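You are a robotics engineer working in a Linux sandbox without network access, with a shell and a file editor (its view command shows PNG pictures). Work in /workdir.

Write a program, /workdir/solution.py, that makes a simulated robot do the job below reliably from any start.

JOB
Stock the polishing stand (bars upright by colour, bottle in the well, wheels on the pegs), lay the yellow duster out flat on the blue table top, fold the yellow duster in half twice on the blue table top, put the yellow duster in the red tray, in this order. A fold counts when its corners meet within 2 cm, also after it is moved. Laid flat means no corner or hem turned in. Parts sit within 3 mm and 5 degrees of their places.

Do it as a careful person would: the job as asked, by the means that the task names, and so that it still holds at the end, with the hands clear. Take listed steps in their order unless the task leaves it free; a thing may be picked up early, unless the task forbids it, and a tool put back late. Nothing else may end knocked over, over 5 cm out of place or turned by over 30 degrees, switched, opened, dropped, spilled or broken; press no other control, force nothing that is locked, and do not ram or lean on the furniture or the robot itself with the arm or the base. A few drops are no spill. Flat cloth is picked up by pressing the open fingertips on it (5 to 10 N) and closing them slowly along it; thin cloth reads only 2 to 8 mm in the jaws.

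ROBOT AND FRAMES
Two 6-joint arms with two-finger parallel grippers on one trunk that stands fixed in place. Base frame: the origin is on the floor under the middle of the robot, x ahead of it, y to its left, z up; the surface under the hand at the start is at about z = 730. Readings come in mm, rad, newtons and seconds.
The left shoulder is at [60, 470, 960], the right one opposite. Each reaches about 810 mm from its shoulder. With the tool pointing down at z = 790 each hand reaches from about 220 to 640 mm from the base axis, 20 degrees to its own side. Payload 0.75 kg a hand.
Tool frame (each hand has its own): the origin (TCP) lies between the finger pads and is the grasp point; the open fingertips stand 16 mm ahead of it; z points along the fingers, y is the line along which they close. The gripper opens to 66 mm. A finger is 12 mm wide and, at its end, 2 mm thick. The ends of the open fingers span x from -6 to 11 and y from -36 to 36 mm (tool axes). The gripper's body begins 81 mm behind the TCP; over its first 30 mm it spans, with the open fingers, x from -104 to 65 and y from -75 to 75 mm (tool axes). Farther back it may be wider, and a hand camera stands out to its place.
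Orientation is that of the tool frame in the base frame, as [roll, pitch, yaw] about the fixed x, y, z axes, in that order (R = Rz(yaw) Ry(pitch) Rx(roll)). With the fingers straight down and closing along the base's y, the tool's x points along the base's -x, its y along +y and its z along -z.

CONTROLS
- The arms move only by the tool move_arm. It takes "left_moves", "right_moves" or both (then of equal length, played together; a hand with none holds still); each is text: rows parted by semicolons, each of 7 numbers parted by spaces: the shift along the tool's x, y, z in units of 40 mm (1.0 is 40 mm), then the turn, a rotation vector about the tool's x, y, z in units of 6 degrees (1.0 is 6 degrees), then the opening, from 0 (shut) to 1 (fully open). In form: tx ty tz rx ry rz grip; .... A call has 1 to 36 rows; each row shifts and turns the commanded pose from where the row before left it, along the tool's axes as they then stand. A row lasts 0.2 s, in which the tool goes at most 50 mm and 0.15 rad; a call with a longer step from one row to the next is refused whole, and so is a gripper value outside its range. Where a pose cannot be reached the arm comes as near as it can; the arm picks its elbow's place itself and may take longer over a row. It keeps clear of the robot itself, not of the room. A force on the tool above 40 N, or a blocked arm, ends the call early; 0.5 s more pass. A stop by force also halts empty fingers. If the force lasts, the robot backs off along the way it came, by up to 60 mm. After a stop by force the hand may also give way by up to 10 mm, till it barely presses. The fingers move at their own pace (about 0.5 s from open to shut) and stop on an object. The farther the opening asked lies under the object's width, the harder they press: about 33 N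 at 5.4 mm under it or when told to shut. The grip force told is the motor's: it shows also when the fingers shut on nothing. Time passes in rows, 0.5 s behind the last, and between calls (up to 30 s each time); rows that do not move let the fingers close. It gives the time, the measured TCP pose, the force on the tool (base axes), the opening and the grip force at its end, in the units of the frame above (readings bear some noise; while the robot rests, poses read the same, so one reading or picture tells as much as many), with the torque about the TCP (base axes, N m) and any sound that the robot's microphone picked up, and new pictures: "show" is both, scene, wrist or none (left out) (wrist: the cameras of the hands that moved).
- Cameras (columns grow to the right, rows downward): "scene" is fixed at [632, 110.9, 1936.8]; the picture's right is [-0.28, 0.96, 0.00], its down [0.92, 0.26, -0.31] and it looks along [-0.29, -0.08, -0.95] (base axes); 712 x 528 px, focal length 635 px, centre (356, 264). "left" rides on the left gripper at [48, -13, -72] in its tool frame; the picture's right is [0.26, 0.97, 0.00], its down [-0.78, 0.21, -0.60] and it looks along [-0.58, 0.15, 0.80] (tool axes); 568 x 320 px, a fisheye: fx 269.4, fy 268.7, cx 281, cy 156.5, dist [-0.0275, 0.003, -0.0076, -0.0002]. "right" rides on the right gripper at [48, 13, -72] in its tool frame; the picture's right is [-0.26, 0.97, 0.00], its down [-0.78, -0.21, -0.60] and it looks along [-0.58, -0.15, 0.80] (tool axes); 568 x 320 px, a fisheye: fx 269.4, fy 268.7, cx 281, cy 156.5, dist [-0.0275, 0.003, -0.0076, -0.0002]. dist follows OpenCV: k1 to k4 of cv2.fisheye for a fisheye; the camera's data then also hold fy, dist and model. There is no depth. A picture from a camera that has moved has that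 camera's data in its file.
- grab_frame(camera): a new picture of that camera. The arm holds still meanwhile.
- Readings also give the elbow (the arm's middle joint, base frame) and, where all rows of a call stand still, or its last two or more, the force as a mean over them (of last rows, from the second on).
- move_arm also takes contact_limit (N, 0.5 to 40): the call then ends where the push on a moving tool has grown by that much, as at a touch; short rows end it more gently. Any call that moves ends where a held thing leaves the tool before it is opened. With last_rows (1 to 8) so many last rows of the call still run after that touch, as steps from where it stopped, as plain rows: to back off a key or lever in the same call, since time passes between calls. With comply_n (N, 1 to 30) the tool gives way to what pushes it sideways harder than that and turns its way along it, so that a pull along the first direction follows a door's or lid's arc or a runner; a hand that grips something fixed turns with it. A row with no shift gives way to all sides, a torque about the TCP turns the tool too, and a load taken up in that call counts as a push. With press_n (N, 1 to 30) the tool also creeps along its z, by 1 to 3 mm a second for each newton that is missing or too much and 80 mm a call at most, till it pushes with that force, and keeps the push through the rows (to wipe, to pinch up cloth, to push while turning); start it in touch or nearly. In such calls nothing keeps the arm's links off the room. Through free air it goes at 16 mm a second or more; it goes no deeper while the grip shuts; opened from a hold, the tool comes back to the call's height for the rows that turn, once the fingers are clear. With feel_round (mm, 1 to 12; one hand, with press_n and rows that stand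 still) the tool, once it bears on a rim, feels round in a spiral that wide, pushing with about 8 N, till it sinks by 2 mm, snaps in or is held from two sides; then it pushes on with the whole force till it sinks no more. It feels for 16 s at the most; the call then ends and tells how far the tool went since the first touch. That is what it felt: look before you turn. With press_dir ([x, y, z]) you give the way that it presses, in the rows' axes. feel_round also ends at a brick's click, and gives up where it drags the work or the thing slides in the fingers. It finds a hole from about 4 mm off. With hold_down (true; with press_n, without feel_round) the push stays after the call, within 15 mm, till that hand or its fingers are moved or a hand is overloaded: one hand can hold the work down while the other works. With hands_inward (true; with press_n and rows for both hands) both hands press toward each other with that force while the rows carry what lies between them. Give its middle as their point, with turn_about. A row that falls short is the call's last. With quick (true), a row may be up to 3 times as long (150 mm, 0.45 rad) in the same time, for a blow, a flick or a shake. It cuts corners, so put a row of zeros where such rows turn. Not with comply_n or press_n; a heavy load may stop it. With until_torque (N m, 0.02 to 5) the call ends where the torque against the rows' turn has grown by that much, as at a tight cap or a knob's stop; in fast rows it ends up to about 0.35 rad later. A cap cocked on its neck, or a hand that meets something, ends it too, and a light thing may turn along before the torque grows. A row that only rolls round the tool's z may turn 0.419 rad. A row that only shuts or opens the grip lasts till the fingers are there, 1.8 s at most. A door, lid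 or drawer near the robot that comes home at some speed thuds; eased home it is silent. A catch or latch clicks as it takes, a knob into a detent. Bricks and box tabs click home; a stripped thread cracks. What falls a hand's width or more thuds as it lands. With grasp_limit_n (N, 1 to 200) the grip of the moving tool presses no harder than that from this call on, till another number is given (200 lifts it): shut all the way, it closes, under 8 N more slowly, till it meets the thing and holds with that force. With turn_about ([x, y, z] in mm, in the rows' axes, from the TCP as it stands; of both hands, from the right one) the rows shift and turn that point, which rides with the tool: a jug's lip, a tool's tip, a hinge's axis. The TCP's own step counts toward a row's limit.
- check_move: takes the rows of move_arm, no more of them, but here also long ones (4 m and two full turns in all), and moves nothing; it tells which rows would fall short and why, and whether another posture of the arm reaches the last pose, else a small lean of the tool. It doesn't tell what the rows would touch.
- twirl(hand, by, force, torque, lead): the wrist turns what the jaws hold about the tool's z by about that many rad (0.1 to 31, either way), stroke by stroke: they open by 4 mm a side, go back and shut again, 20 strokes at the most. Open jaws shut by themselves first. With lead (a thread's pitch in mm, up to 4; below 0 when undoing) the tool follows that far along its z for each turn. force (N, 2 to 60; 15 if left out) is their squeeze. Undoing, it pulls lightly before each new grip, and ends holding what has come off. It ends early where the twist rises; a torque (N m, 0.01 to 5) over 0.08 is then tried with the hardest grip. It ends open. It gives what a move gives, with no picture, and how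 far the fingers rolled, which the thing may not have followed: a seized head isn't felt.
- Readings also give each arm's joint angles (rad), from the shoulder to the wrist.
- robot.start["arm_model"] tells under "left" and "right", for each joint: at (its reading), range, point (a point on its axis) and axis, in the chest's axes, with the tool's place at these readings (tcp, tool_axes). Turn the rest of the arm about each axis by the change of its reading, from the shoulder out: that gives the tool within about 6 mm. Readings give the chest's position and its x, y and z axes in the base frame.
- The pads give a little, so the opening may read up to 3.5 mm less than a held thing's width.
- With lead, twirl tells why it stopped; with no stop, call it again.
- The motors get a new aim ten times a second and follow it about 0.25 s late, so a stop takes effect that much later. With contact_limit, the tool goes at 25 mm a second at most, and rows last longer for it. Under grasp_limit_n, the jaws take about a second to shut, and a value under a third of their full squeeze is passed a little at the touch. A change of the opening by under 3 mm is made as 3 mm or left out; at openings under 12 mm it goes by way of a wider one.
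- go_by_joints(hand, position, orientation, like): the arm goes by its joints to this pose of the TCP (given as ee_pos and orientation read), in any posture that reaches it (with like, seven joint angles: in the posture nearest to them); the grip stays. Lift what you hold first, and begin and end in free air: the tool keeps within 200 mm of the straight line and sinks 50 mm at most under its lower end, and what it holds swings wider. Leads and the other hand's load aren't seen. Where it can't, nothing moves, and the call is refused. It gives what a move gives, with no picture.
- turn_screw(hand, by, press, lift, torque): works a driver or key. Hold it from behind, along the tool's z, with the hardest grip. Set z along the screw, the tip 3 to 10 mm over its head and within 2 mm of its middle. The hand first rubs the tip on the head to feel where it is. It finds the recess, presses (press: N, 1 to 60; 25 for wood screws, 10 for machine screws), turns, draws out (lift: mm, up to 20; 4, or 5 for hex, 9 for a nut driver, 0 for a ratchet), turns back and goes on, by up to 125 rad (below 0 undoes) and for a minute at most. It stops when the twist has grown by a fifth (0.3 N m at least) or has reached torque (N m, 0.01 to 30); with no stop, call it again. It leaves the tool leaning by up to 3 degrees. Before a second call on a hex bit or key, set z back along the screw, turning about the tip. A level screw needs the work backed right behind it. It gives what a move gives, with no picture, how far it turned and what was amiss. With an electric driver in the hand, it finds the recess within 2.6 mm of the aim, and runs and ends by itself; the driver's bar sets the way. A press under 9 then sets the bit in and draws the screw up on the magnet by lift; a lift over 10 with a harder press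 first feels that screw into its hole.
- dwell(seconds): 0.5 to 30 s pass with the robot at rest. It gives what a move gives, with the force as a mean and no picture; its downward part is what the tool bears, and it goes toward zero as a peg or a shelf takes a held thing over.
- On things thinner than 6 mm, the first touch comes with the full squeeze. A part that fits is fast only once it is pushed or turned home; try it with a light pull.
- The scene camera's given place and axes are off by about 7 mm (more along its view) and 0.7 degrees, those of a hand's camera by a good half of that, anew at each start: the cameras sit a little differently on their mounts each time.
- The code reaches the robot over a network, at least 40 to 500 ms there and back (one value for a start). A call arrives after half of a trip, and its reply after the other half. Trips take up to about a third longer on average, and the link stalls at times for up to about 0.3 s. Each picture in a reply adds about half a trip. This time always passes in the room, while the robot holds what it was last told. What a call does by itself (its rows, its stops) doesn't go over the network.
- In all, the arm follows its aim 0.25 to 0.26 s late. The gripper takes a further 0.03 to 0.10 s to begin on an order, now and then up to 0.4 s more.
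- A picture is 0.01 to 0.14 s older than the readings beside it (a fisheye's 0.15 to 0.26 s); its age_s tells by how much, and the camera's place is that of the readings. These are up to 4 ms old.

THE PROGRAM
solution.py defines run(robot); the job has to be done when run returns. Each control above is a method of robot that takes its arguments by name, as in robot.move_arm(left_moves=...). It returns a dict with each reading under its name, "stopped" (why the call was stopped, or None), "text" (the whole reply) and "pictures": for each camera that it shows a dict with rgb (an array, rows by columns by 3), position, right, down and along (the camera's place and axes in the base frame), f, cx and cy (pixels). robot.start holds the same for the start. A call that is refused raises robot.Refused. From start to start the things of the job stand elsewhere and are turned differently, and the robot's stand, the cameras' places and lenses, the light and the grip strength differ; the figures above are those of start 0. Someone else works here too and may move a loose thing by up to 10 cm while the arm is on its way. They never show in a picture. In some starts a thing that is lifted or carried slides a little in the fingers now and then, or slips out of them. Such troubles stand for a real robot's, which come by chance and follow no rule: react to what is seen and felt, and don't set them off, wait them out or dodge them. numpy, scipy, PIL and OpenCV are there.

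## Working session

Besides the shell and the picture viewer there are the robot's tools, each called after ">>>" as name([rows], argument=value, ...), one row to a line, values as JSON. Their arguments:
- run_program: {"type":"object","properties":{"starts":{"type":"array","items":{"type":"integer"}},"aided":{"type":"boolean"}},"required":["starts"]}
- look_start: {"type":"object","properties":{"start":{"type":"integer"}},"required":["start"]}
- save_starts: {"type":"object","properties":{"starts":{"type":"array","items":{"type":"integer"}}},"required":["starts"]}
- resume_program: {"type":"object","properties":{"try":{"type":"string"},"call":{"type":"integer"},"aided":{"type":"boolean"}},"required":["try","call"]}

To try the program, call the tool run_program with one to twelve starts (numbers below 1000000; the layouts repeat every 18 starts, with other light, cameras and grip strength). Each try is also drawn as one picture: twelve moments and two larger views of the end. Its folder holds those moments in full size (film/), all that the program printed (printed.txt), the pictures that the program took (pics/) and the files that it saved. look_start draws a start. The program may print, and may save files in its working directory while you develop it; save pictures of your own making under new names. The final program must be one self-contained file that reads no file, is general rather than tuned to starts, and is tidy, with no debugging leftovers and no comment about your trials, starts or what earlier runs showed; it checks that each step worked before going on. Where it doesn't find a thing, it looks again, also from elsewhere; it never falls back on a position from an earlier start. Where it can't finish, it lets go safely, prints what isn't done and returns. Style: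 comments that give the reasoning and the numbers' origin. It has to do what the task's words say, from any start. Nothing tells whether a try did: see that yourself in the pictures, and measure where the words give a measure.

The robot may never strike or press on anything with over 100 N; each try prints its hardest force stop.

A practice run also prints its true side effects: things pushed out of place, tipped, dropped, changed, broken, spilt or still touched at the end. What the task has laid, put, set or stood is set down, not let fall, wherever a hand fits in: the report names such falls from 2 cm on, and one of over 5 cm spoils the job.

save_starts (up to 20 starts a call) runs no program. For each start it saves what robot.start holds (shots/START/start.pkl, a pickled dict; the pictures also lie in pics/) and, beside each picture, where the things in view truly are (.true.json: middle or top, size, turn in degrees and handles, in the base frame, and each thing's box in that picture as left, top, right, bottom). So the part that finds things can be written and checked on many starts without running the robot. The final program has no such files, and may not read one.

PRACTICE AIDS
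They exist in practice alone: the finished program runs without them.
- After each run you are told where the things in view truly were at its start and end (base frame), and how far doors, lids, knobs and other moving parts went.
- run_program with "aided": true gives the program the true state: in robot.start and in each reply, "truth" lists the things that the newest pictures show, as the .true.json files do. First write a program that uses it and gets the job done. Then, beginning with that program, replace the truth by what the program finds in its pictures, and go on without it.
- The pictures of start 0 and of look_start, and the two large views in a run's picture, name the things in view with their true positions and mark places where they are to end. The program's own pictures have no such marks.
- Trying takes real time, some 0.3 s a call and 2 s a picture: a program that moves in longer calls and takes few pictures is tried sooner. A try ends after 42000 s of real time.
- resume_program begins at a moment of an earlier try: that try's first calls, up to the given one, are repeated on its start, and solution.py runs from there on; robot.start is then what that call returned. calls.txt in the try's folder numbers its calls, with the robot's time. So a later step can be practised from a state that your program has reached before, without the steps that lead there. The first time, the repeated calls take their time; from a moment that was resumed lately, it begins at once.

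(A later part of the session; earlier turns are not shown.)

```bash
cd /workdir/dev && cat > t166.py <<'E'
import glob,re,sys,numpy as np
R=[]
for d in sorted(glob.glob('/workdir/runs/17[023]_*')+glob.glob('/workdir/runs/16[4579]_*')):
    P={};c=None
    for l in open(d+'/out.txt'):
        m=re.match(r'\[(\d+) (\d+)s (\d+)w\] (.*)',l)
        if not m: continue
        n,t,w,x=m.groups()
        if x.startswith('SPREAD? CLOTH'): c=np.array(eval(x[14:x.index(' top')]),float); P={}
        elif x.startswith('pressed'): P[x.split()[1]]=np.array(re.search(r'\[(.*?)\]',x).group(1).split(),float)[:2]; P['lean'+x.split()[1]]=float(x.split()[-1])
        elif x.startswith('pinched both'): P['w']=x.split()[2:]
        elif x.startswith('LAYERS _ordered') and c is not None and 'w' in P:
            loc=c[:,:2]-c[:,:2].mean(0); o=[int(np.argmax(loc@s)) for s in ((-1,-1),(1,-1),(1,1),(-1,1))]; q=c[o,:2]
            v=np.array([[int(k) for k in p.split(',')] for p in x.split()[2:5]]); a=q[1]-q[0]; a/=np.linalg.norm(a)
            R.append((o[0]%2,(P['right']-(q[0]+q[1])/2)@a,v[0,0],(P['left']-(q[2]+q[3])/2)@a,(v[1]-v[2])[0],d[-3:],P['leanright'],P['w'][1],P['w'][0])); c=None
for s in (0,1):
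    print(s,' '.join('%s:%.0f>%d(%.0f,%s)'%(r[5],r[1],r[2],r[6],r[7][:3]) for r in sorted(R) if r[0]==s))
    print(' left',' '.join('%.0f>%d'%(r[3],r[4]) for r in sorted(R,key=lambda r:r[3]) if r[0]==s))
E
python3 t166.py; grep -n "def hovering" -A5 ../src/*.py; grep -n "def park" -A22 ../src/*.py | cut -d- -f3-;  grep -n "def look" -A22 ../src/30_world.py | cut -d- -f2-
```

```text
0 251:-19>-45(30,4.9) 207:-9>-27(0,2.8) 203:-5>-26(0,4.2) 208:-4>1(0,3.5) 203:-3>-21(0,2.2) 202:-3>-29(6,4.1) 203:-2>-23(0,3.7) 202:-2>-29(6,3.7) 203:-2>14(0,2.2) 237:-2>-2(36,3.1) 161:-2>-31(36,3.6) 138:-1>0(0,2.9) 218:-1>10(0,3.6) 228:-0>6(0,3.8) 144:0>2(0,2.3) 243:1>8(0,3.1) 134:2>8(12,2.9) 216:2>4(0,5.5) 218:2>31(6,3.3) 126:2>2(0,4.4) 244:3>-5(0,4.1) 242:4>1(12,4.1) 128:4>7(0,2.2) 206:4>4(18,4.1) 206:4>5(18,3.1) 132:4>-2(12,3.8) 233:5>-12(36,2.0) 206:5>6(12,3.1) 201:5>2(30,2.2) 137:6>12(0,4.4) 231:8>4(0,2.3) 241:9>-24(0,2.8) 241:9>-31(0,5.0) 249:9>5(0,3.1) 151:9>-9(18,3.6) 214:10>1(0,3.0) 205:10>-5(0,3.5) 250:10>-8(0,2.2) 223:10>-15(0,3.8) 238:10>-5(12,2.0) 253:10>2(0,4.4) 214:10>4(0,3.0) 253:11>-4(0,2.2) 251:11>-5(30,2.9) 217:11>13(0,2.4) 204:12>8(6,3.2) 214:12>1(0,4.8) 154:12>1(0,3.0) 214:12>3(6,3.3) 253:14>-37(0,5.6)
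 left -15>10 -11>-10 -10>-4 -10>-2 -8>0 -8>-5 -8>6 -8>0 -7>6 -6>-9 -5>-1 -4>7 -3>5 -3>7 -3>-2 -3>13 -3>8 -2>7 0>13 1>7 1>16 1>5 1>2 1>9 2>6 2>9 3>64 -5>29 -2>3 -2>4 -1>2 -1>32 -0>16 0>-1 0>5 0>6 0>2 1>1 4>10 4>8 4>7 4>9 5>2 6>-6 7>6 8>10 8>10 10>9 11>3 11>4
1 129:nan>0(36,1.9) 208:-17>12(0,3.1) 200:-15>-34(0,2.4) 210:-14>-6(0,7.7) 211:-14>-27(0,2.3) 211:-13>-31(0,2.1) 211:-12>-28(0,2.9) 209:-11>-16(0,4.0) 237:-10>261(36,1.3) 246:-9>27(0,5.1) 246:-8>28(0,4.3) 146:-5>33(6,4.6) 157:-4>8(0,2.2) 202:-3>-21(0,2.7) 205:-2>13(0,2.8) 229:-2>4(0,3.5) 247:-1>9(0,3.0) 158:-1>10(18,3.5) 252:-1>8(0,3.8) 237:-1>-1(36,4.6) 252:-0>17(0,2.3) 248:0>15(18,3.1) 243:0>7(0,2.3) 247:0>20(0,2.3) 210:0>-3(0,3.8) 236:0>22(0,4.4) 234:0>4(0,4.5) 248:1>8(24,2.9) 234:1>6(0,3.0) 248:1>9(18,2.9) 212:2>9(18,3.0) 252:3>9(0,2.3) 207:3>7(0,2.9) 236:3>5(6,2.3) 231:3>10(0,4.1) 223:4>6(0,2.9) 226:4>10(0,2.9) 206:5>-12(18,2.6) 226:5>14(0,2.2) 220:5>42(6,2.3) 249:5>6(0,3.1) 253:5>1(0,2.2) 230:6>4(12,3.1) 232:6>22(0,3.9) 241:6>3(0,2.3) 215:6>3(30,2.0) 251:6>11(36,2.6) 249:6>7(0,4.8) 232:7>14(0,4.2) 231:7>8(0,2.9) 205:7>-10(0,4.2) 239:7>3(0,2.2) 238:7>6(6,2.8) 249:7>6(0,3.1) 251:7>-4(36,3.1) 213:8>10(0,4.8) 213:8>34(0,3.5) 239:8>0(0,2.9) 220:8>4(6,3.9) 235:9>9(0,2.5) 239:9>-3(0,4.2) 217:9>8(0,4.6) 238:9>7(0,3.5) 232:9>2(0,3.4) 213:10>7(0,3.4) 245:11>3(12,2.8) 238:11>-4(12,2.2) 239:12>269(0,5.5)
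 left -13>-4 -12>-3 -10>2 -10>-9 -8>246 -6>8 -5>5 -4>0 -3>19 -2>-12 -2>-3 -2>0 -1>18 -1>14 -1>1 -0>-1 0>2 0>7 1>0 1>4 1>11 1>-2 1>4 1>3 2>286 2>-15 2>-4 2>6 nan>124 -1>5 -1>17 -0>8 -0>0 -0>6 0>9 1>3 1>6 2>4 2>-3 3>5 3>-5 3>2 3>7 3>2 4>-3 4>6 4>10 4>-1 4>5 4>-3 4>2 5>8 5>-2 5>2 6>7 6>3 6>3 7>2 7>2 7>2 8>3 8>-3 8>-9 8>3 8>-6 8>-1 9>-3 9>-2
../src/50_stock.py:34:def hovering(tool, height):
../src/50_stock.py-35-    """The tool drawn back along the fingers till their tips are so high over the table."""
../src/50_stock.py-36-    tips = tool((TIP_X, 0, TIP))[2] - TABLE_Z
../src/50_stock.py-37-    return tool.backed(max(0.0, height - tips) / -tool.R[2, 2])
../src/50_stock.py-38-
../src/50_stock.py-39-
../src/30_world.py:210:    def park(self, *arms):
        """Beside the shoulders the hands hide nothing of the table from above."""
        paths = {}
        for arm in arms or self.arms:
            outward = np.sign(arm.shoulder[1])
            goal = Pose(arm.shoulder + (215, outward * 170, 10), hand_turn(outward * 20 * DEG))
            for pose in (goal, arm.pose.toward(goal, 0.5).raised(100), arm.pose.raised(100)):
                if arm.strayed:
                    note("STRAYED", arm.name)
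                    self.regain_posture(arm, pose)
            if norm(arm.pose.p - goal.p) > 40:
                paths[arm] = arm.swing(goal)
        if paths and not self.play(paths):
            for arm in paths:
                was = arm.aim_R  # dbg
                arm.find_aim()
                if norm(rotvec(was @ arm.aim_R.T)) > 0.015: note("AIM", arm.name, rotvec(was @ arm.aim_R.T) * 1000)  # dbg

    def blue_middle(self, view):
        """The table's middle by the blue in the scene camera's picture, good to 1 cm. The platform may hide the
        near edge, so the distance is taken from the far one, of which the last 9 mm don't show as blue."""
        blue = blobs((norm(view.chroma - view.reference) < 0.09) & view.clear, 5000)
        if not blue:
114:    def look(self, arm=None):
        """A new picture from an arm's camera, or from the scene camera."""
        name = arm.name if arm else "scene"
        picture = self.robot.grab_frame(camera=name)["pictures"][name]
        read_q = arm.read_q if arm else None
        view = View(picture, self.camera_pose(arm, read_q, self.errors))
        view.arm, view.read_q = arm, read_q
        if arm:
            rows, columns = np.indices(view.clear.shape)
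            view.clear = np.hypot(columns - view.lens.centre[0], rows - view.lens.centre[1]) < 265   # the lens's rim
            for body in finger_bodies(arm.width):
                view.cover(arm.pose(body), 3)
        else:
            for body in arm_bodies(self.left) + arm_bodies(self.right):
                view.cover(body, 0)
            view.cover(box_points(-240, PLATFORM_X, -590, 590, PLATFORM_Z - 60, PLATFORM_Z), 0)
        if name not in self.references:
            self.references[name] = view.table_chroma(self.over_table(view.spots(), -10))
        view.reference = self.references[name]
        return view

    def over_table(self, points, margin=0.0):
        """Which points lie over the blue top, widened by `margin`; till that is found, right ahead."""/workdir/dev/t166.py:14: RuntimeWarning: invalid value encountered in divide
  v=np.array([[int(k) for k in p.split(',')] for p in x.split()[2:5]]); a=q[1]-q[0]; a/=np.linalg.norm(a)
```

```bash
cd /workdir && python3 - <<'E'
def sub(p,a,b):
    s=open(p).read(); assert s.count(a)==1,(p,a); open(p,'w').write(s.replace(a,b))
p='src/70_duster.py'
sub(p,'''that its lower corners point away from the robot

''','''that its lower corners point away from the robot
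FLAP = 18.0                             # from a corner's point to the crease that is left when it has been turned in
STANDING = 8.0                          # a corner whose point stands higher turns in again as the duster is laid or folded


def bending_back(pose, out, pitch):
    """The path on which a hand takes a corner's flap, held upright at a pose, in over the duster, pitching the fingers
    inward. The trailing duster then bends the crease the other way; on a lower arc it would get a new one."""
    stations = [(0, 6, 0), (6, 25, 0), (35, 50, 0.3 * pitch), (70, 58, 0.7 * pitch), (105, 44 + 12 * pitch, pitch)]
    turned = [(at(pose(PINCH)[:2] - step * out, height), rot(angle * np.r_[left_of(out), 0]) @ pose.R)
              for step, height, angle in paced(stations, 14)]
    return [Pose(point - R @ PINCH, R) for point, R in turned]


def eyeing(pose, out):
    """Two places over that pose from which the hand's camera sees the corner's point, the first from over the duster."""
    return [hovering(pose, 75).moved(np.r_[-step * out, 0]) for step in (90, 0)]

''')
sub(p,'''range(-45, 46, 15))

''','''range(-45, 46, 15))
            self.uncurl(corner, out)

    def flap_grip(self, corner, out):
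        """The best arm, its pose for jaws that close across a corner's crease, and by how much it can then pitch; or None."""
        columns, body, options = self.obstacles(), hand_points(SPAN), []

        def free(arm, poses):
            return all(arm.room(pose) > 0.03 for pose in poses) and all(columns.clearance(pose(body)) > 6 for pose in poses)

        for arm, flip, lean, first in itertools.product(self.arms, (1, -1), range(-36, 37, 9), (0, -10, -20)):
            pose = tips_at(at(corner - FLAP * out, 5.5 + abs(lean) / 15), angle_of(flip * left_of(out)), lean * DEG, flip * first * DEG)
            off = abs(wrap(heading_of(pose) - bearing(arm, corner))) / DEG
            if off < 150 and free(arm, [pose, *eyeing(pose, out)]):
                for last in (40, 27, 14, 0):
                    if free(arm, bending_back(pose, out, (last - first) * DEG)[::-3]):
                        options.append((abs(lean) - 2 * first - last + off / 6 + 15 * (arm is self.right), arm, pose, (last - first) * DEG))
                        break
        return min(options, key=lambda option: option[0])[1:] if options else None

    def corner_point(self, arm, pose, corner, out):
        """Where a corner's point is in space, by the parallax between two of the hand's pictures; None if it is turned in."""
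        spots, slopes = [], []
        for place in eyeing(pose, out):
            self.fly(arm, place, opening=SPAN)
            cloth = cloth_in(self.look(arm), 0.0)
            if not cloth or not (spots or cloth.pointed(corner, out)):
                return None
            spots.append(at(cloth.tip(corner, out), 0))
            sight = cloth.view.pose.p - spots[-1]
            slopes.append(sight / sight[2])
            note("EYED", len(spots), arm.name, np.round(corner, 1).tolist(), np.round(out, 3).tolist())
        return spots[0] + slopes[0] * ((spots[0] - spots[1])[:2] @ out) / ((slopes[1] - slopes[0])[:2] @ out)

    def uncurl(self, corner, out):
        """If a corner stands up, take the crease out by bending it the other way. Pressing it flat does nothing."""
        arm, pose, pitch = self.flap_grip(corner, out) or (None,) * 3
        for _ in range(2 if arm else 0):
            self.park(self.other(arm))
            point = self.corner_point(arm, pose, corner, out)
            point = spy_point(self, arm, corner, out, point, pose, pitch)  # dbg
            if point is None or point[2] < TABLE_Z + STANDING:
                return
            crease = point[:2] - max(25.0, FLAP ** 2 - (point[2] - TABLE_Z - 1) ** 2) ** 0.5 * out
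            grip, widths = pose.moved(np.r_[crease - pose(PINCH)[:2], 0]), np.r_[32, closing(32, 5)]
            # The inner finger moves least, lest it drag the duster, and the lower one keeps its height.
            path = [grip.moved(width * np.r_[0.2 * out, abs(grip.R[2, 1]) / 2]) for width in widths]
            self.go(arm, hovering(path[0], 30), path[0], speed=12, opening=widths[0])
            self.settle({arm: path[0]})
            self.play({arm: path[1:]}, {arm: widths[1:]}, grasp_limit_n=200)
            note("flap", arm.width, tips(arm) - grip(PINCH), arm.force)
            path = bending_back(grip, out, pitch)
            self.play({arm: path + path[:0:-1] + [grip]})
            note("flap back", arm.width)
            self.let_go(arm)

''')
sub(p,'''    def stretch(self, cloth):
        """Draw out the ripples that would make a fold run askew: press near each slack corner and pull outward."""
        for corner in cloth.slack_corners():
''','''    def smooth(self, cloth):
        """Uncurl the corners. Then draw out the ripples that would make a fold run askew: press near each slack corner and pull."""
        for corner in sorted(cloth.quad(), key=lambda corner: corner[1]):
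            self.uncurl(corner, unit(corner - cloth.middle))
        self.release()
        for corner in self.duster().slack_corners():
''')
sub(p,'''flat and (done.endswith("S") or not len(cloth.slack_corners())):''','''flat and done.endswith("S"):''')
sub(p,'self.stretch(cloth)','self.smooth(cloth)')
sub(p,'Rotate, Stretch,','Rotate, Smooth,')
p='src/80_fold.py'
sub(p,'right + 6 * ahead','right + 4.5 * ahead')
sub(p,'arm.width < 2.1:             #','arm.width < 1.95:            #')
sub(p,'''        # The arc is 2 mm slack, lest it drag the lower half, and ends 1 mm far, since the end creeps back as it is let go.
        radius, goal = HALF - depth - 2, at(hinge - (HALF - depth + 1) * left, 20)''','''        # The arc is 2 mm slack, lest it drag the lower half. It ends 5 mm far: on the way to the tray the top layer slips back by 10.
        radius, goal = HALF - depth - 2, at(hinge - (HALF - depth + 5) * left, 20)''')
sub(p,'''        arm, (middle, ahead, _) = self.left, cloth.frame()
        for height, pitch in SCOOPS:
            self.scoop(cloth.edge(middle, left_of(ahead), 15), ahead, height, pitch * DEG)
            if holding(arm):
                break
            self.let_go(arm)
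''','''        arm = self.left
        for height, pitch in SCOOPS:
            middle, ahead, _ = cloth.frame()
            self.scoop(cloth.edge(middle, left_of(ahead), 15), ahead, height, pitch * DEG)
            if holding(arm):
                break
            self.release()
            cloth = self.duster(cloth.height)       # a finger that doesn't get under it pushes it along
''')
open('dev/debug.py','a').write('''
def spy_point(w, arm, corner, out, point, pose, pitch):
    t = true(w, 'yellow duster')
    a = np.array(t[0]['own_corners']) if t else np.zeros((1, 3)); k = norm(a[:, :2] - corner).argmin(); a = a[k]
    note('POINT', arm.name, 'soft' if k % 2 else 'stiff', 'seen', None if point is None else np.round(point - (0, 0, 730)).astype(int).tolist(), 'true', np.round(a - (0, 0, 730)).astype(int).tolist(),
         'tilt %d pitch %d' % (np.arccos(min(1, -pose.R[2, 2])) / DEG, pitch / DEG))
    if point is not None and k % 2 and a[2] >= 741 and point[2] < 730 + STANDING: point = np.r_[point[:2], a[2]]
    return point
''')
E
sed -i 's/^LIMIT = .*/LIMIT = 36 * 60/' dev/main_f.py; ./b.sh main_f; cd dev; cat > t167.py <<'E'
from t123 import *
import time
for T in TS:
    w=world(T); o=[]; t0=time.time()
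    for s in ((-1,-1),(1,-1),(1,1),(-1,1)):
        out=unit(np.array(s,float)); g=w.flap_grip(w.bed+146*np.array(s)-(5,0),out)
        o.append('%s %s'%(s,'NONE' if not g else '%s tilt%d p%d'%(g[0].name[0],np.arccos(min(1,-g[1].R[2,2]))/DEG+.5,g[2]/DEG+.5)))
    print(T,o,round(time.time()-t0,1))
w.corner_point=lambda arm,pose,corner,out:at(corner-8*out,15)
lib.spy_point=lambda w,a,c,o,p,*r:p
w.uncurl(w.bed+146,unit(np.ones(2)))
for P in w.log[:4]:
    for a,p in P.items(): print(a.name,len(p),[tuple(np.round([(q(PINCH)[:2]-w.bed-146)@unit(np.ones(2)),q(PINCH)[2]-730,np.degrees(np.arcsin(-q.R[:2,2]@unit(np.ones(2))))]).astype(int).tolist()) for q in p[-30:]])
E
python3 t167.py; cd ..; grep -h -B1 "LOST" runs/173_*/out.txt | grep -v '^--' | cut -d']' -f2- | awk '/LOST/{n=split($0,a,","); k=a[n-2] a[n-1] a[n]; c[k]++; if(prev~/pinched/){m=split(prev,b," "); w[k]=w[k]" "b[m]}} {prev=$0} END{for(k in c) print c[k],k,w[k]}' | sort -rn
```

```text
(493, 230) ['(-1, -1) l tilt9 p40', '(1, -1) l tilt10 p24', '(1, 1) l tilt0 p40', '(-1, 1) l tilt18 p40'] 0.6
(493, 180) ['(-1, -1) l tilt9 p40', '(1, -1) l tilt22 p34', '(1, 1) l tilt0 p40', '(-1, 1) l tilt18 p40'] 0.3
(493, 80) ['(-1, -1) l tilt10 p37', '(1, -1) r tilt21 p50', '(1, 1) l tilt0 p40', '(-1, 1) l tilt9 p27'] 0.5
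(442, 30) ['(-1, -1) r tilt18 p40', '(1, -1) r tilt22 p60', '(1, 1) l tilt18 p40', '(-1, 1) l tilt9 p27'] 0.4
(442, 130) ['(-1, -1) l tilt9 p40', '(1, -1) NONE', '(1, 1) l tilt18 p40', '(-1, 1) l tilt9 p27'] 0.3
(393, 30) ['(-1, -1) r tilt18 p40', '(1, -1) NONE', '(1, 1) l tilt33 p34', '(-1, 1) l tilt9 p27'] 0.3
(393, 80) ['(-1, -1) l tilt10 p50', '(1, -1) NONE', '(1, 1) l tilt33 p34', '(-1, 1) l tilt27 p40'] 0.3
25  'pinch_both' 'pinch' 'check_hold']  0.00 0.00 0.00 0.00 0.00 0.00 0.00 0.00 0.40 0.00 0.00 0.00 0.00 0.00 0.00 0.00 0.00 0.00 0.00 0.00 0.40 0.00 0.00 0.00 0.00
7  'see_to_duster' 'fold_and_stow' 'fold_second'] 
4  'fold_and_stow' 'into_tray' 'check_hold'] 
4  'fold_and_stow' 'fold_second' 'check_hold'] 
3  'fling' 'carry_both' 'bear'] 
2  'trail' 'pinch' 'check_hold']  0.70 0.60
2  'take_hem' 'pinch_both' 'pinch']  1.10 1.10
2  'fold_and_stow' '_ordered' 'fold_first'] 
2  'carry_both' 'bear' 'check_hold'] 
1  'lay_trail' 'carry' 'bear'] 
1  'carry' 'bear' 'check_hold']  1.60
```

```bash
cd /workdir && cat src/70_duster.py
```

```text
# ---------------------------------------------------------------- spreading the duster
#
# The duster keeps a crease wherever it is bent back sharply. So a corner that may be turned in is never
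# pinched, and the piece in the jaws, which can't turn over, always goes in front when the duster is laid.

X, Y = np.eye(2)
# A hem is pinched with one finger on the bare table, so that no strip is left over that could turn under.
HEM_DEPTH, HEM_END = SPAN / 2 - 3.5, 15.0
HANG = SIDE - 14                        # of the duster below two such pinches
TRAIL = SIDE * 2 ** 0.5 - 28            # and below one such pinch
LAYER = 2.5                             # the duster's thickness
LONG_GRIP = 185.0                       # hands farther apart than this lean little, and hold most of a hem
OPEN_SHARE = 0.72                       # a duster that covers more of its area can't be lying double
MOVES = 180                             # it takes about ten to spread the duster once, but luck varies widely
TOE = 15 * DEG                          # bows the hanging duster so that its lower corners point away from the robot
FLAP = 18.0                             # from a corner's point to the crease that is left when it has been turned in
STANDING = 8.0                          # a corner whose point stands higher turns in again as the duster is laid or folded


def bending_back(pose, out, pitch):
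    """The path on which a hand takes a corner's flap, held upright at a pose, in over the duster, pitching the fingers
    inward. The trailing duster then bends the crease the other way; on a lower arc it would get a new one."""
    stations = [(0, 6, 0), (6, 25, 0), (35, 50, 0.3 * pitch), (70, 58, 0.7 * pitch), (105, 44 + 12 * pitch, pitch)]
    turned = [(at(pose(PINCH)[:2] - step * out, height), rot(angle * np.r_[left_of(out), 0]) @ pose.R)
              for step, height, angle in paced(stations, 14)]
    return [Pose(point - R @ PINCH, R) for point, R in turned]


def eyeing(pose, out):
    """Two places over that pose from which the hand's camera sees the corner's point, the first from over the duster."""
    return [hovering(pose, 75).moved(np.r_[-step * out, 0]) for step in (90, 0)]


class Spreader(Pincher):
    true_hem = X                        # the direction from the hem that the last lay left free, into the duster
    moves_left = MOVES

    @property
    def lane(self):
        """From where to where along y the table is free between stand and tray."""
        return self.stand(box_points(*STAND_BOX))[:, 1].max(), self.tray(TRAY)[:, 1].min()

    @property
    def bed(self):
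        """The middle of the duster's place: in that lane, as near as platform and table allow."""
        near = max(PLATFORM_X + 84, self.table.p[0] - TABLE_HALF[0] + 20)
        # The right arm runs out of reach when the table stands far to the left, so keep to the stand's side.
        return np.array([near + SIDE / 2, min(self.lane[0] + SIDE / 2 + 34, np.mean(self.lane))])

    @property
    def farthest(self):
        """How far ahead the fingertips may go, for the rails on the wall."""
        return self.table.p[0] + TABLE_HALF[0] - 46

    def duster(self, height=2.0):
        """The duster's outline in a new picture from above."""
        for _ in range(3):
            view = self.look()
            cloth = cloth_in(view, height)
            if cloth:
                self.find_tray(view)
                return cloth
        raise Lost

    def gazing(self, arm, eye, target, rightward):
        """The pose whose camera is at `eye`, has the picture's right toward `rightward`, and sees `target`
        half way between the fingertips and the picture's top."""
        sight = unit(target - eye)
        right = unit(rightward - rightward @ sight * sight)
        return Pose(eye, np.c_[right, np.cross(sight, right), sight] @ rot((-21 * DEG, 0, 0))) * self.mount(arm).inv()

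    def close_look(self, corner, out, height, slants):
        """The duster's outline in a hand's picture of a corner, seen from outside by the first of the `slants`,
        in degrees, that is in reach."""
        target, columns, options = at(corner - 15 * out, height), self.obstacles(), []
        for slant in np.multiply(slants, DEG):
            for arm, distance, roll in itertools.product(self.arms, (150, 190, 230), np.arange(0, 360, 15) * DEG):
                pose = self.gazing(arm, target + distance * np.r_[np.sin(slant) * out, np.cos(slant)], target, rot_z(roll)[:, 0])
                points = pose(hand_points(FULL_OPEN))
                if (arm.room(pose) > 0.05 and columns.clearance(points) > 15 and points[:, 2].min() > target[2] + 35
                        and abs(wrap(heading_of(pose) - bearing(arm, pose.p))) < 150 * DEG):
                    options.append((distance / 100 + np.arccos(-pose.R[2, 2]) + 0.3 * (arm is self.right), arm, pose))
            if options:
                break
        else:
            raise Lost
        _, arm, pose = min(options, key=lambda option: option[0])
        self.park(self.other(arm))
        self.fly(arm, pose, opening=FULL_OPEN)
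        cloth = cloth_in(self.look(arm), height)
        if not cloth:
            raise Lost
        note("PACKET" if slant >= 0 else "CORNER VIEW", [cloth.view.number], np.round(corner, 1).tolist(), np.round(out, 3).tolist(), [float(height)], [float(slant)])
        return cloth

    def corners_whole(self, cloth):
        """A corner that has been ironed open stands up a little, and from above looks as if it were turned in.
        Seen aslant from over the duster, it shows its point."""
        corners = cloth.quad()[cloth.shortfalls() >= BLUNT]
        whole = all(self.close_look(corner, out, LAYER, (-40, -30)).pointed(corner, out) for corner, out in zip(corners, unit(corners - cloth.middle)))
        self.release()
        return whole

    def right_reach(self, points):
        return norm(points - self.right.shoulder[:2])

    def within_reach(self, middle, apart, toe=0.0):
        """Whether both hands, side by side, can hold the duster so far apart about this point."""
        columns, body = self.obstacles(), hand_points(8)
        return all(any(arm.room(pose) > 0.08 and columns.clearance(pose(body)) > 10 and pose(HAND_BODY)[:, 2].min() > TABLE_Z + 15
                       for pose in reaching(arm, middle + side * apart / 2 * np.r_[Y, 0], -side * np.pi / 2,
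                                            least_lean(apart), self.rolls[arm.name] - side * toe))
                   for arm, side in zip(self.arms, (1, -1)))

    def hem_grip(self, cloth, hem, exact, deeper=0.0, away=False):
        """Both hands' poses as far apart on a hem as they can get, or None. With the hands side by side the
        hem faces the robot, or else `away` from it. An `exact` grip has both corners with the ridges along the hem."""
        stations = [HEM_END, hem.length - HEM_END]
        if not exact:
            stations += [station for trim in (20, 45, 70) for station in (HEM_END + trim, hem.length - HEM_END - trim)
                         if hem.length - trim > LONG_GRIP + 2 * HEM_END]
        options, grips = {}, []
        for arm, station in itertools.product(self.arms, stations):
            at_corner = station < 30 or hem.whole and station > hem.length - 30
            spot = cloth.nearest(hem.start + station * hem.way) + (HEM_DEPTH + deeper) * hem.inward
            turns = (-10, 0, 10) if exact else (-10, 0, 10, 80, 90, 100) if at_corner else (-20, -10, 0, 10, 20, 70, 90, 110)
            options[arm, station] = self.pinch_options(arm, spot, hem.way, turns, SPAN)
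        for left, right in itertools.permutations(stations, 2):
            if (abs(left - right) > min(LONG_GRIP, hem.length - 2 * HEM_END - 1)
                    and (cross(hem.inward, hem.way) * (left - right) < 0) == away):
                pair = self.best_pair(options[self.left, left], options[self.right, right])
                if pair:
                    grips.append((pair[0] - abs(left - right) / 20, *pair[1:]))
        return min(grips, key=lambda grip: grip[0])[1:] if grips else None

    def take_hem(self, hem, grip):
        """Pinch a hem. Returns how far apart to hold the hands, the y for their middle that keeps the duster
        in its lane, and how long it hangs."""
        note("HEM", hem.start, hem.end, hem.chance, hem.doubt)
        apart = self.pinch_both(*grip) - 5
        spare = max(0.0, SIDE - 2 * HEM_END - apart)        # of the held hem, beyond the second hand
        corner_right = norm(tips(self.right)[:2] - hem.start) < hem.length / 2
        self.true_hem = X if spare > 0.8 * SIDE or hem.whole else Y if corner_right else -Y
        return apart, self.bed[1] - spare * (0.45 if corner_right and not hem.whole else 0.0), np.hypot(HANG, 0.7 * spare)

    def fling(self, points, apart, toe=0.0):
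        """Lift what both hands hold to the first of the points, take it through the others and let go."""
        here, start = (tips(self.left) + tips(self.right))[:2] / 2, points[0]
        via = at((2 * here + start[:2]) / 3, 0.5 * (start[2] - TABLE_Z))
        self.carry_both([via, start - 45 * UP, start], apart, toe=toe, fling=points[1:])
        self.let_go(*self.arms)

    def lay_back(self, hem, grip):
        """Take the duster by a hem that faces the robot, and lay it on its place from the far edge to the near one."""
        apart, y, length = self.take_hem(hem, grip)
        end, toe = np.array([self.bed[0] - SIDE / 2 + 30, y]), TOE * (apart > LONG_GRIP)
        run = min(265.0, self.farthest - 70 - end[0])
        while run > 200 and not self.within_reach(at(end + run * X, length + 40), apart, toe):
            run -= 5
        note("run", run, apart)
        self.fling(flinging(end, X, run - 230, run, length), apart, toe)

    def lay_forward(self, hem, grip, away):
        """Take the duster by a hem and lay it so that the opposite hem lies before the robot.

        If the held hem faces the robot, this turns the duster over, and that hem is laid back on top of it.
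        """
        apart, y, length = self.take_hem(hem, grip)
        end = np.array([self.bed[0] + SIDE / 2, y])
        start = max(0.0, end[0] - self.farthest + 30)
        while start < 80 and not (self.within_reach(at(end - start * X, length + 40), apart)
                                  and self.right_reach(end - (start, apart / 2)) < 770):    # nearly straight, it can't fling
            start += 5
        points = flinging(end, -X, start, 205, length)
        limit = end[0] - (0 if away else 95)
        while len(points) > 5 and not (points[-1][0] <= limit and self.within_reach(points[-1], apart)
                                       and self.within_reach(at(points[-1], 14), apart) | (not away)):
            points.pop()
        x, height = points[-1][0], points[-1][2] - TABLE_Z
        rest = [(x, 14)] if away else [(x, 0.7 * height), (x - 20, 0.4 * height), (x - 55, 26), (x - 80, 13)]
        note("run", start, apart, x, height)
        if height > 14:
            points += list(paced([points[-1], *(at((x, y), height) for x, height in rest)], 24))[1:]
        if apart > LONG_GRIP:
            self.true_hem = X
        self.fling(points, apart)

    def facing(self, cloth, hem):
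        """The turn, and the place for the duster's middle, that bring a hem before both hands; or None.
        A turn by over 75 degrees crumples the duster, so a long hem is brought round in stages."""
        needed = -angle_of(hem.inward)
        stages = np.ceil(abs(needed) / (75 * DEG) + 1e-9)
        outline, ends = ((points - cloth.middle) @ rot_z(needed / stages)[:2, :2].T for points in (cloth.outline, np.array([hem.start, hem.end])))
        near = self.bed[0] - SIDE / 2 + 8 if hem.length > LONG_GRIP else PLATFORM_X + 135     # close hands lean apart
        goal = np.array([min(near - (ends if stages == 1 else outline)[:, 0].min(), self.farthest + 10 - outline[:, 0].max()),
                         self.lane[0] + 28 / stages - outline[:, 1].min()])
        helps = self.right_reach(goal + ends).min() < 665 if stages == 1 else hem.length > LONG_GRIP
        fits = goal[1] + outline[:, 1].max() < self.lane[1] + 10 * stages
        return (needed / stages, goal) if helps and fits and (abs(needed) > 10 * DEG or norm(goal - cloth.middle) > 12) else None

    def slide(self, cloth, angle, goal):
        """Press both open fingertips on the duster's middle, and turn and shift it on the table."""
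        arm, parts = self.left, eased(max(abs(angle) / 0.09, norm(goal - cloth.middle) / 8))
        heading = bearing(arm, (goal + cloth.middle) / 2) - angle / 2
        for lean in np.array([0, 9, -9, 18, -18, 27, 36]) * DEG:
            path = [tips_at(at(cloth.middle + part ** 2 * (goal - cloth.middle), 0), heading + part * angle, lean)
                    for part in [0, *parts]]
            if min(arm.room(pose) for pose in [hovering(path[0], 75), *path]) > 0.02:
                break
        note("SLIDE", angle / DEG, cloth.middle, goal, lean / DEG)
        self.touch(arm, path[0], FULL_OPEN, 4)
        self.stroke(arm, [pose.raised(arm.pose.p[2] - path[0].p[2]) for pose in path[1:]], FULL_OPEN, 4)
        self.go(arm, hovering(arm.pose, FLIGHT), speed=15)

    def bring_round(self, cloth, hem):
        angle, goal = self.facing(cloth, hem)
        self.slide(cloth, angle, goal)
        self.true_hem = rot_z(angle)[:2, :2] @ hem.inward

    def likely_tips(self, cloth, done):
        """The outline's corners that are worth hanging the duster from after the moves `done`, the most promising first."""
        repeats = done[len(done.rstrip("T!")):].count("T")

        def merit(corner):
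            # Only a diagonal is that long, and the duster would hang in the same pleats from either of its ends.
            return corner.chance - (repeats > 0 and norm(cloth.outline - corner.point).max() > 1.25 * SIDE)

        # Taken where it has just been let go, it would only come to lie as it does.
        corners = [corner for corner in cloth.corners() if not done.endswith(("T", "!")) or norm(corner.point - self.trail_end()) > 75]
        return sorted(corners, key=merit, reverse=True)[repeats % 4 // 2:]

    def trail(self, cloth, corners, deeper):
        """Hang the duster from the first of these corners that is in reach, which untangles it, and lay it out from there."""
        # It folds most easily along its threads, and those run with the hems.
        places = [(-corner.inward, [(corner.point + (HEM_END + deeper) * leg + (HEM_DEPTH + deeper) * unit(other - other @ leg * leg), leg)
                                    if corner.angle > 70 * DEG else (corner.inside(28 + deeper), leg)
                                    for leg, other in itertools.permutations(corner.legs)])
                  for corner in corners]
        for arm, (out, spots) in itertools.product(self.arms, places + [(X, [(cloth.middle, X), (cloth.middle, Y)])]):
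            options = [option for spot, way in spots for option in self.pinch_options(arm, spot, way, (-10, 0, 10), SPAN + deeper)]
< truncated lines 242-249 >
...lip(wrap(heading_of(pose) + turn + 45 * DEG), -0.8, 0.8))
        else:                           # only fetch it
            self.carry(arm, [tips(arm) + 380 * UP, at(self.bed - (60, 60), 380)])

    def trail_course(self):
        return max(42 * DEG, np.arccos(min(1.0, (self.farthest - 75 - PLATFORM_X - 130) / TRAIL)))

    def trail_end(self):
        return np.array([PLATFORM_X + 130, self.bed[1] - 145]) + TRAIL * rot_z(self.trail_course())[:2, 0]

    def lay_trail(self, heading):
        """Lay what the left hand holds from the near right to the far left. What hangs lowest is always one of
        the duster's own corners, and that comes to lie before both hands."""
        arm, way = self.left, rot_z(self.trail_course())[:2, 0]
        start, *points = flinging(self.trail_end(), -way, TRAIL - 240, TRAIL - 10, TRAIL + 15)
        self.carry(arm, [at(tips(arm), max(200, tips(arm)[2] - TABLE_Z)), start - 40 * UP, start], heading, fling=points)
        self.let_go(arm)
        self.true_hem = X

    def pinning(self, point, level, way, width, step):
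        """The pose with one fingertip at a point and the other `width` away along `way`, lower by `step`.
        Without that step the hand has the axes `level`."""
        R = rot(np.arctan(step / max(width, 25)) * np.cross(UP, np.r_[way, 0])) @ level
        return Pose(point - R @ PINCH + R[:, 1] * np.sign(R[:2, 1] @ way) * width / 2, R)

    def unroll(self, spot, way, lead, thickness, turns=(0, -15, 15)):
        """Set the shut jaws down `lead` mm before a spot and slide them there. Then one fingertip pins the duster,
        and the other, a layer higher, strokes on along `way`."""
        options = [(*option, arm) for arm in self.arms
                   for option in self.pinch_options(arm, spot + 33 * way, left_of(way), turns, FULL_OPEN)]
        for _, level, arm in sorted(options, key=lambda option: option[0]):
            along = unit(level.R[:2, 1]) * np.sign(level.R[:2, 1] @ way)
            pin = spot + 25 * (way - along)
            first, last = (self.pinning(at(point, thickness), level.R, along, 0, -LAYER) for point in (pin - lead * along, pin))
            if min(arm.room(first), arm.room(hovering(first, 75))) > 0.02:
                self.park(self.other(arm))
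                self.fly(arm, hovering(first, 75), opening=0)
                self.go(arm, first.raised(4), last.raised(4), speed=10)
                self.press(arm, 4, 4 + thickness)
                pin, widths = tips(arm), np.linspace(13, FULL_OPEN, 11)
                self.stroke(arm, [self.pinning(pin, level.R, along, width, -LAYER) for width in widths], widths, 4)
                note("unroll", arm.name, pin - (0, 0, 730), tips(arm) - pin)
                self.go(arm, hovering(arm.pose, FLIGHT), speed=15)
                return
        note("unroll out of reach")

    def iron(self, cloth, corners):
        """Open corners that are turned onto the duster."""
        middle = cloth.quad().mean(0)
        for corner in corners:
            out, short = unit(corner - middle), norm(cloth.nearest(corner) - corner)
            note("IRON", corner, short)
            # The corner's tip lies twice as far in as its fold.
            self.unroll(corner - (2 * short + 15) * out, out, 0, LAYER, range(-45, 46, 15))
            self.uncurl(corner, out)

    def flap_grip(self, corner, out):
        """The best arm, its pose for jaws that close across a corner's crease, and by how much it can then pitch; or None."""
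        columns, body, options = self.obstacles(), hand_points(SPAN), []

        def free(arm, poses):
            return all(arm.room(pose) > 0.03 for pose in poses) and all(columns.clearance(pose(body)) > 6 for pose in poses)

        for arm, flip, lean, first in itertools.product(self.arms, (1, -1), range(-36, 37, 9), (0, -10, -20)):
            pose = tips_at(at(corner - FLAP * out, 5.5 + abs(lean) / 15), angle_of(flip * left_of(out)), lean * DEG, flip * first * DEG)
            off = abs(wrap(heading_of(pose) - bearing(arm, corner))) / DEG
            if off < 150 and free(arm, [pose, *eyeing(pose, out)]):
                for last in (40, 27, 14, 0):
                    if free(arm, bending_back(pose, out, (last - first) * DEG)[::-3]):
                        options.append((abs(lean) - 2 * first - last + off / 6 + 15 * (arm is self.right), arm, pose, (last - first) * DEG))
                        break
        return min(options, key=lambda option: option[0])[1:] if options else None

    def corner_point(self, arm, pose, corner, out):
        """Where a corner's point is in space, by the parallax between two of the hand's pictures; None if it is turned in."""
        spots, slopes = [], []
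        for place in eyeing(pose, out):
            self.fly(arm, place, opening=SPAN)
            cloth = cloth_in(self.look(arm), 0.0)
            if not cloth or not (spots or cloth.pointed(corner, out)):
                return None
            spots.append(at(cloth.tip(corner, out), 0))
            sight = cloth.view.pose.p - spots[-1]
            slopes.append(sight / sight[2])
            note("EYED", len(spots), arm.name, np.round(corner, 1).tolist(), np.round(out, 3).tolist())
        return spots[0] + slopes[0] * ((spots[0] - spots[1])[:2] @ out) / ((slopes[1] - slopes[0])[:2] @ out)

    def uncurl(self, corner, out):
        """If a corner stands up, take the crease out by bending it the other way. Pressing it flat does nothing."""
        arm, pose, pitch = self.flap_grip(corner, out) or (None,) * 3
        for _ in range(2 if arm else 0):
            self.park(self.other(arm))
            point = self.corner_point(arm, pose, corner, out)
            point = spy_point(self, arm, corner, out, point, pose, pitch)  # dbg
            if point is None or point[2] < TABLE_Z + STANDING:
                return
            crease = point[:2] - max(25.0, FLAP ** 2 - (point[2] - TABLE_Z - 1) ** 2) ** 0.5 * out
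            grip, widths = pose.moved(np.r_[crease - pose(PINCH)[:2], 0]), np.r_[32, closing(32, 5)]
            # The inner finger moves least, lest it drag the duster, and the lower one keeps its height.
            path = [grip.moved(width * np.r_[0.2 * out, abs(grip.R[2, 1]) / 2]) for width in widths]
            self.go(arm, hovering(path[0], 30), path[0], speed=12, opening=widths[0])
            self.settle({arm: path[0]})
            self.play({arm: path[1:]}, {arm: widths[1:]}, grasp_limit_n=200)
            note("flap", arm.width, tips(arm) - grip(PINCH), arm.force)
            path = bending_back(grip, out, pitch)
            self.play({arm: path + path[:0:-1] + [grip]})
            note("flap back", arm.width)
            self.let_go(arm)

    def smooth(self, cloth):
        """Uncurl the corners. Then draw out the ripples that would make a fold run askew: press near each slack corner and pull."""
        for corner in sorted(cloth.quad(), key=lambda corner: corner[1]):
            self.uncurl(corner, unit(corner - cloth.middle))
        self.release()
        for corner in self.duster().slack_corners():
            out = unit(corner - cloth.middle)
            options = [(*option, arm) for arm in self.arms
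                       for option in self.pinch_options(arm, corner - 24 * out, out, range(-90, 90, 30), 0)]
            if options:
                _, end, arm = min(options, key=lambda option: option[0])
                self.park(self.other(arm))
                self.touch(arm, end.moved(np.r_[-18 * out, 0]), 0, 3)
                self.play({arm: [arm.pose.moved(arm.slack + np.r_[step * out, 0]) for step in (4, 9, 14, 18)]}, pressing=True)
                self.go(arm, arm.pose.raised(30), speed=6)      # slowly, since the soft arm springs back as it lifts
                self.let_go(arm)

    def put_down(self, arm):
        """Lay what one hand holds on the duster's place, clear of stand and tray, and let go."""
        end = self.bed - (SIDE / 2 - 30, 95)
        with suppress(Failed):
            if holding(arm) and tips(arm)[2] > TABLE_Z + 60:
                if arm is self.left:
                    return self.lay_trail(None)
                self.carry(arm, [at(end + step * X, height) for step, height in ((190, 300), (120, 220), (20, 60), (0, 12))],
                           heading_of(arm.pose))
        self.let_go(arm)

    def release(self):
        """Put down whatever the hands hold, and take them out of the picture. The left has more reach and goes last."""
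        if holding(self.left) and self.right.width < 16:
            self.let_go(self.right)
            self.park(self.right)
        for arm in sorted(self.arms, key=holding):
            if arm.width < 16 or tips(arm)[2] < TABLE_Z + 55:
                self.put_down(arm)
            self.park(arm)

    def likely_hems(self, cloth, last, sheet, trails):
        """The hems worth pinching after the lay `last`, or else after so many `trails` of late; the most promising first."""
        opened = cloth.area > OPEN_SHARE * SIDE ** 2
        # Where that lay should have left a true hem, it may look less like one.
        trust = {"O": (0.6, 0.6), "F": (0.6, 0.6), "W": (0.2, 0.5)}.get(last, (0.0, 0.0))     # for a part of it, and for all
        # If the duster has come out short, the hem that was held is the one that lies turned in.
        suspect = opened and last in ("W", "L") and not (sheet and cloth.frame()[2][0] > SIDE - 8)

        def merit(hem):
            place = -1 if suspect and hem.inward[0] > 0.7 else hem.inward @ (self.true_hem * (not suspect, 1))
            return 2 * place + 4 * hem.chance + 3 * hem.whole + min(hem.length, SIDE - 10) / 12 - max(hem.doubt, 2.5)

        # Creases make true hems look doubtful. When trails show no better ones, half of those with a chance of 0.3 are true.
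        least = 0.58 if last else np.interp(trails, (1, 4), (0.58, 0.28))
        # On an open duster any long hem is a better bet than to begin anew.
        hems = [hem for hem in (cloth.sides() if sheet else cloth.hems()) if opened and hem.length > LONG_GRIP
                or hem.chance + trust[int(hem.length > SIDE - 50)] * (hem.inward @ self.true_hem > 0.5) > least]
        return sorted(hems, key=merit, reverse=True)

    def next_move(self, cloth, done, gain):
        """A letter for the move that the duster needs next, and that move. `done` has the letters so far:
        Trail, Walk along a part of a hem, Lay by a whole hem, Forward, Over, Iron, Rotate, Smooth, and ! where one failed.
        `gain` is the share of the duster's area that the last one has brought out."""
        failures, share = done[-6:].count("!"), cloth.area / SIDE ** 2
        lays = "".join(letter for letter in done.split("T")[-1] if letter in "WLFO")
        opened, turned, deeper = share > OPEN_SHARE, lays.endswith(("O", "F")), 3.0 * (failures % 3)
        anew = "T", lambda: self.trail(cloth, self.likely_tips(cloth, done), 2 * deeper)
        # A duster that lies double passes for a smaller one, and a lay by its corners only clamps the layers.
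        doubled = lays.endswith("LL") and not opened
        if not (done or opened) or doubled or len(lays) + failures >= (14 if opened or turned else 7 if share > 0.6 else 4):
            return anew
        if turned and "R" not in done[-2:] and cloth.outline[:, 0].min() < self.table.p[0] - TABLE_HALF[0] + 4:
            return "R", lambda: self.slide(cloth, 0.0, cloth.middle + 55 * X)      # what looks like a hem is the table's edge
        sheet = share > 0.85 and cloth.square()
        if (sheet or turned) and not done.endswith(("I", "IS")):
            corners = [corner for corner, short in zip(cloth.quad(), cloth.shortfalls())
                       if BLUNT <= short < 45 and (sheet or corner[0] < cloth.middle[0])]
            if corners:
                return "I", lambda: self.iron(cloth, corners)
        # A corner that ironing hasn't opened is turned under. If a fling doesn't free it, it has to come on top.
        since = done.replace("O", "T").split("T")[-1]
        over = since.count("LI") + since.count("WI") > 1 if sheet else opened and done.endswith(("W", "L")) and abs(gain) < 0.03
        hems = self.likely_hems(cloth, lays[-1:], sheet, done[-7:].count("T"))
        for hem in hems:
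            for exact, away in itertools.product((True, False) if hem.whole else (False,), (False, True)):
                if away and not (hem.whole or opened and hem.length > LONG_GRIP + 2 * HEM_END):
                    continue
                grip = self.hem_grip(cloth, hem, exact, deeper, away)
                if grip and (away or over):
                    return "F" if away else "O", lambda: self.lay_forward(hem, grip, away)
                if grip:
                    return "L" if hem.whole else "W", lambda: self.lay_back(hem, grip)
                if hem.whole and not exact and hem.inward[0] > 0.8 and not done.endswith("R") and self.facing(cloth, hem):
                    return "R", lambda: self.bring_round(cloth, hem)
        for hem in hems:
            under_way = hem.inward @ self.true_hem > 0.9 > hem.inward[0] and "RRR" not in done[-4:]
            if (under_way or "R" not in done[-2:]) and self.facing(cloth, hem):
                return "R", lambda: self.bring_round(cloth, hem)
        return anew

    def spread(self, done=""):
        """Lay the duster out flat, going on from the moves `done`. Returns its outline.

        Trailed, it shows a corner with a stretch of its hems. Held there and at a point of one hem, it hangs
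        with that corner's other hem free, and so that shows whole when it is laid. By that it is laid out.
        """
        area = 0.0
        while self.moves_left > 0:
            self.moves_left -= 1
            try:
                cloth = self.duster()
                cloth_truth(self, "SPREAD?")
                note("RECT", cloth.frame()[2], cloth.shortfalls(), cloth.area ** .5, [(round(float(k.doubt), 1), round(float(k.chance), 1)) for k in cloth.corners() if k.doubt < 4.5], [(round(h.length), h.whole) for h in cloth.hems()])
                self.done = done  # dbg
                checkpoint(self)
                flat = cloth.flat(BLUNT + 4 * done.endswith(("I", "S")))
                if flat and done.endswith("S"):
                    note("FLAT")
                    flat = self.corners_whole(cloth)
                    if flat:
                        return cloth
                    note("NOT FLAT AFTER ALL")
                letter, move = ("S", lambda: self.smooth(cloth)) if flat else self.next_move(cloth, done, (cloth.area - area) / SIDE ** 2)
                done, area = done + letter, cloth.area
                note("DOING", done)
                move()
            except Failed:
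                done += "!"
            self.release()
        raise Failed("it would not come to lie flat, or not fold neatly")
```

```bash
cd /workdir && cat dev/t167.py && cat dev/main_f.py && cat b.sh
```

```text
from t123 import *
import time
for T in TS:
    w=world(T); o=[]; t0=time.time()
    for s in ((-1,-1),(1,-1),(1,1),(-1,1)):
        out=unit(np.array(s,float)); g=w.flap_grip(w.bed+146*np.array(s)-(5,0),out)
        o.append('%s %s'%(s,'NONE' if not g else '%s tilt%d p%d'%(g[0].name[0],np.arccos(min(1,-g[1].R[2,2]))/DEG+.5,g[2]/DEG+.5)))
    print(T,o,round(time.time()-t0,1))
w.corner_point=lambda arm,pose,corner,out:at(corner-8*out,15)
lib.spy_point=lambda w,a,c,o,p,*r:p
w.uncurl(w.bed+146,unit(np.ones(2)))
for P in w.log[:4]:
    for a,p in P.items(): print(a.name,len(p),[tuple(np.round([(q(PINCH)[:2]-w.bed-146)@unit(np.ones(2)),q(PINCH)[2]-730,np.degrees(np.arcsin(-q.R[:2,2]@unit(np.ones(2))))]).astype(int).tolist()) for q in p[-30:]])
LIMIT = 36 * 60
_next = Spreader.next_move
class Timeout(Exception): pass
def _limited(self, *a):
    if time.time() - _STATE['w0'] > LIMIT: raise Timeout
    return _next(self, *a)
Spreader.next_move = _limited
_unfold = Folder.unfold
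def _unfold2(self):
    if time.time() - _STATE['w0'] > LIMIT: raise Timeout
    return _unfold(self)
Folder.unfold = _unfold2
_run, _attempt = run, Worker.attempt
def _noted(self, work, words):
    ok = _attempt(self, work, words); note('DONE' if ok else 'UNDONE', words); checkpoint(self)
    return ok
Worker.attempt = _noted
def run(robot):
    try:
        _run(Spy(robot))
    except Exception:
        note(traceback.format_exc())
#!/bin/sh
cat dev/exp.py dev/folds.py dev/$1.py > /tmp/main.py && python3 build.py /tmp/main.py
```

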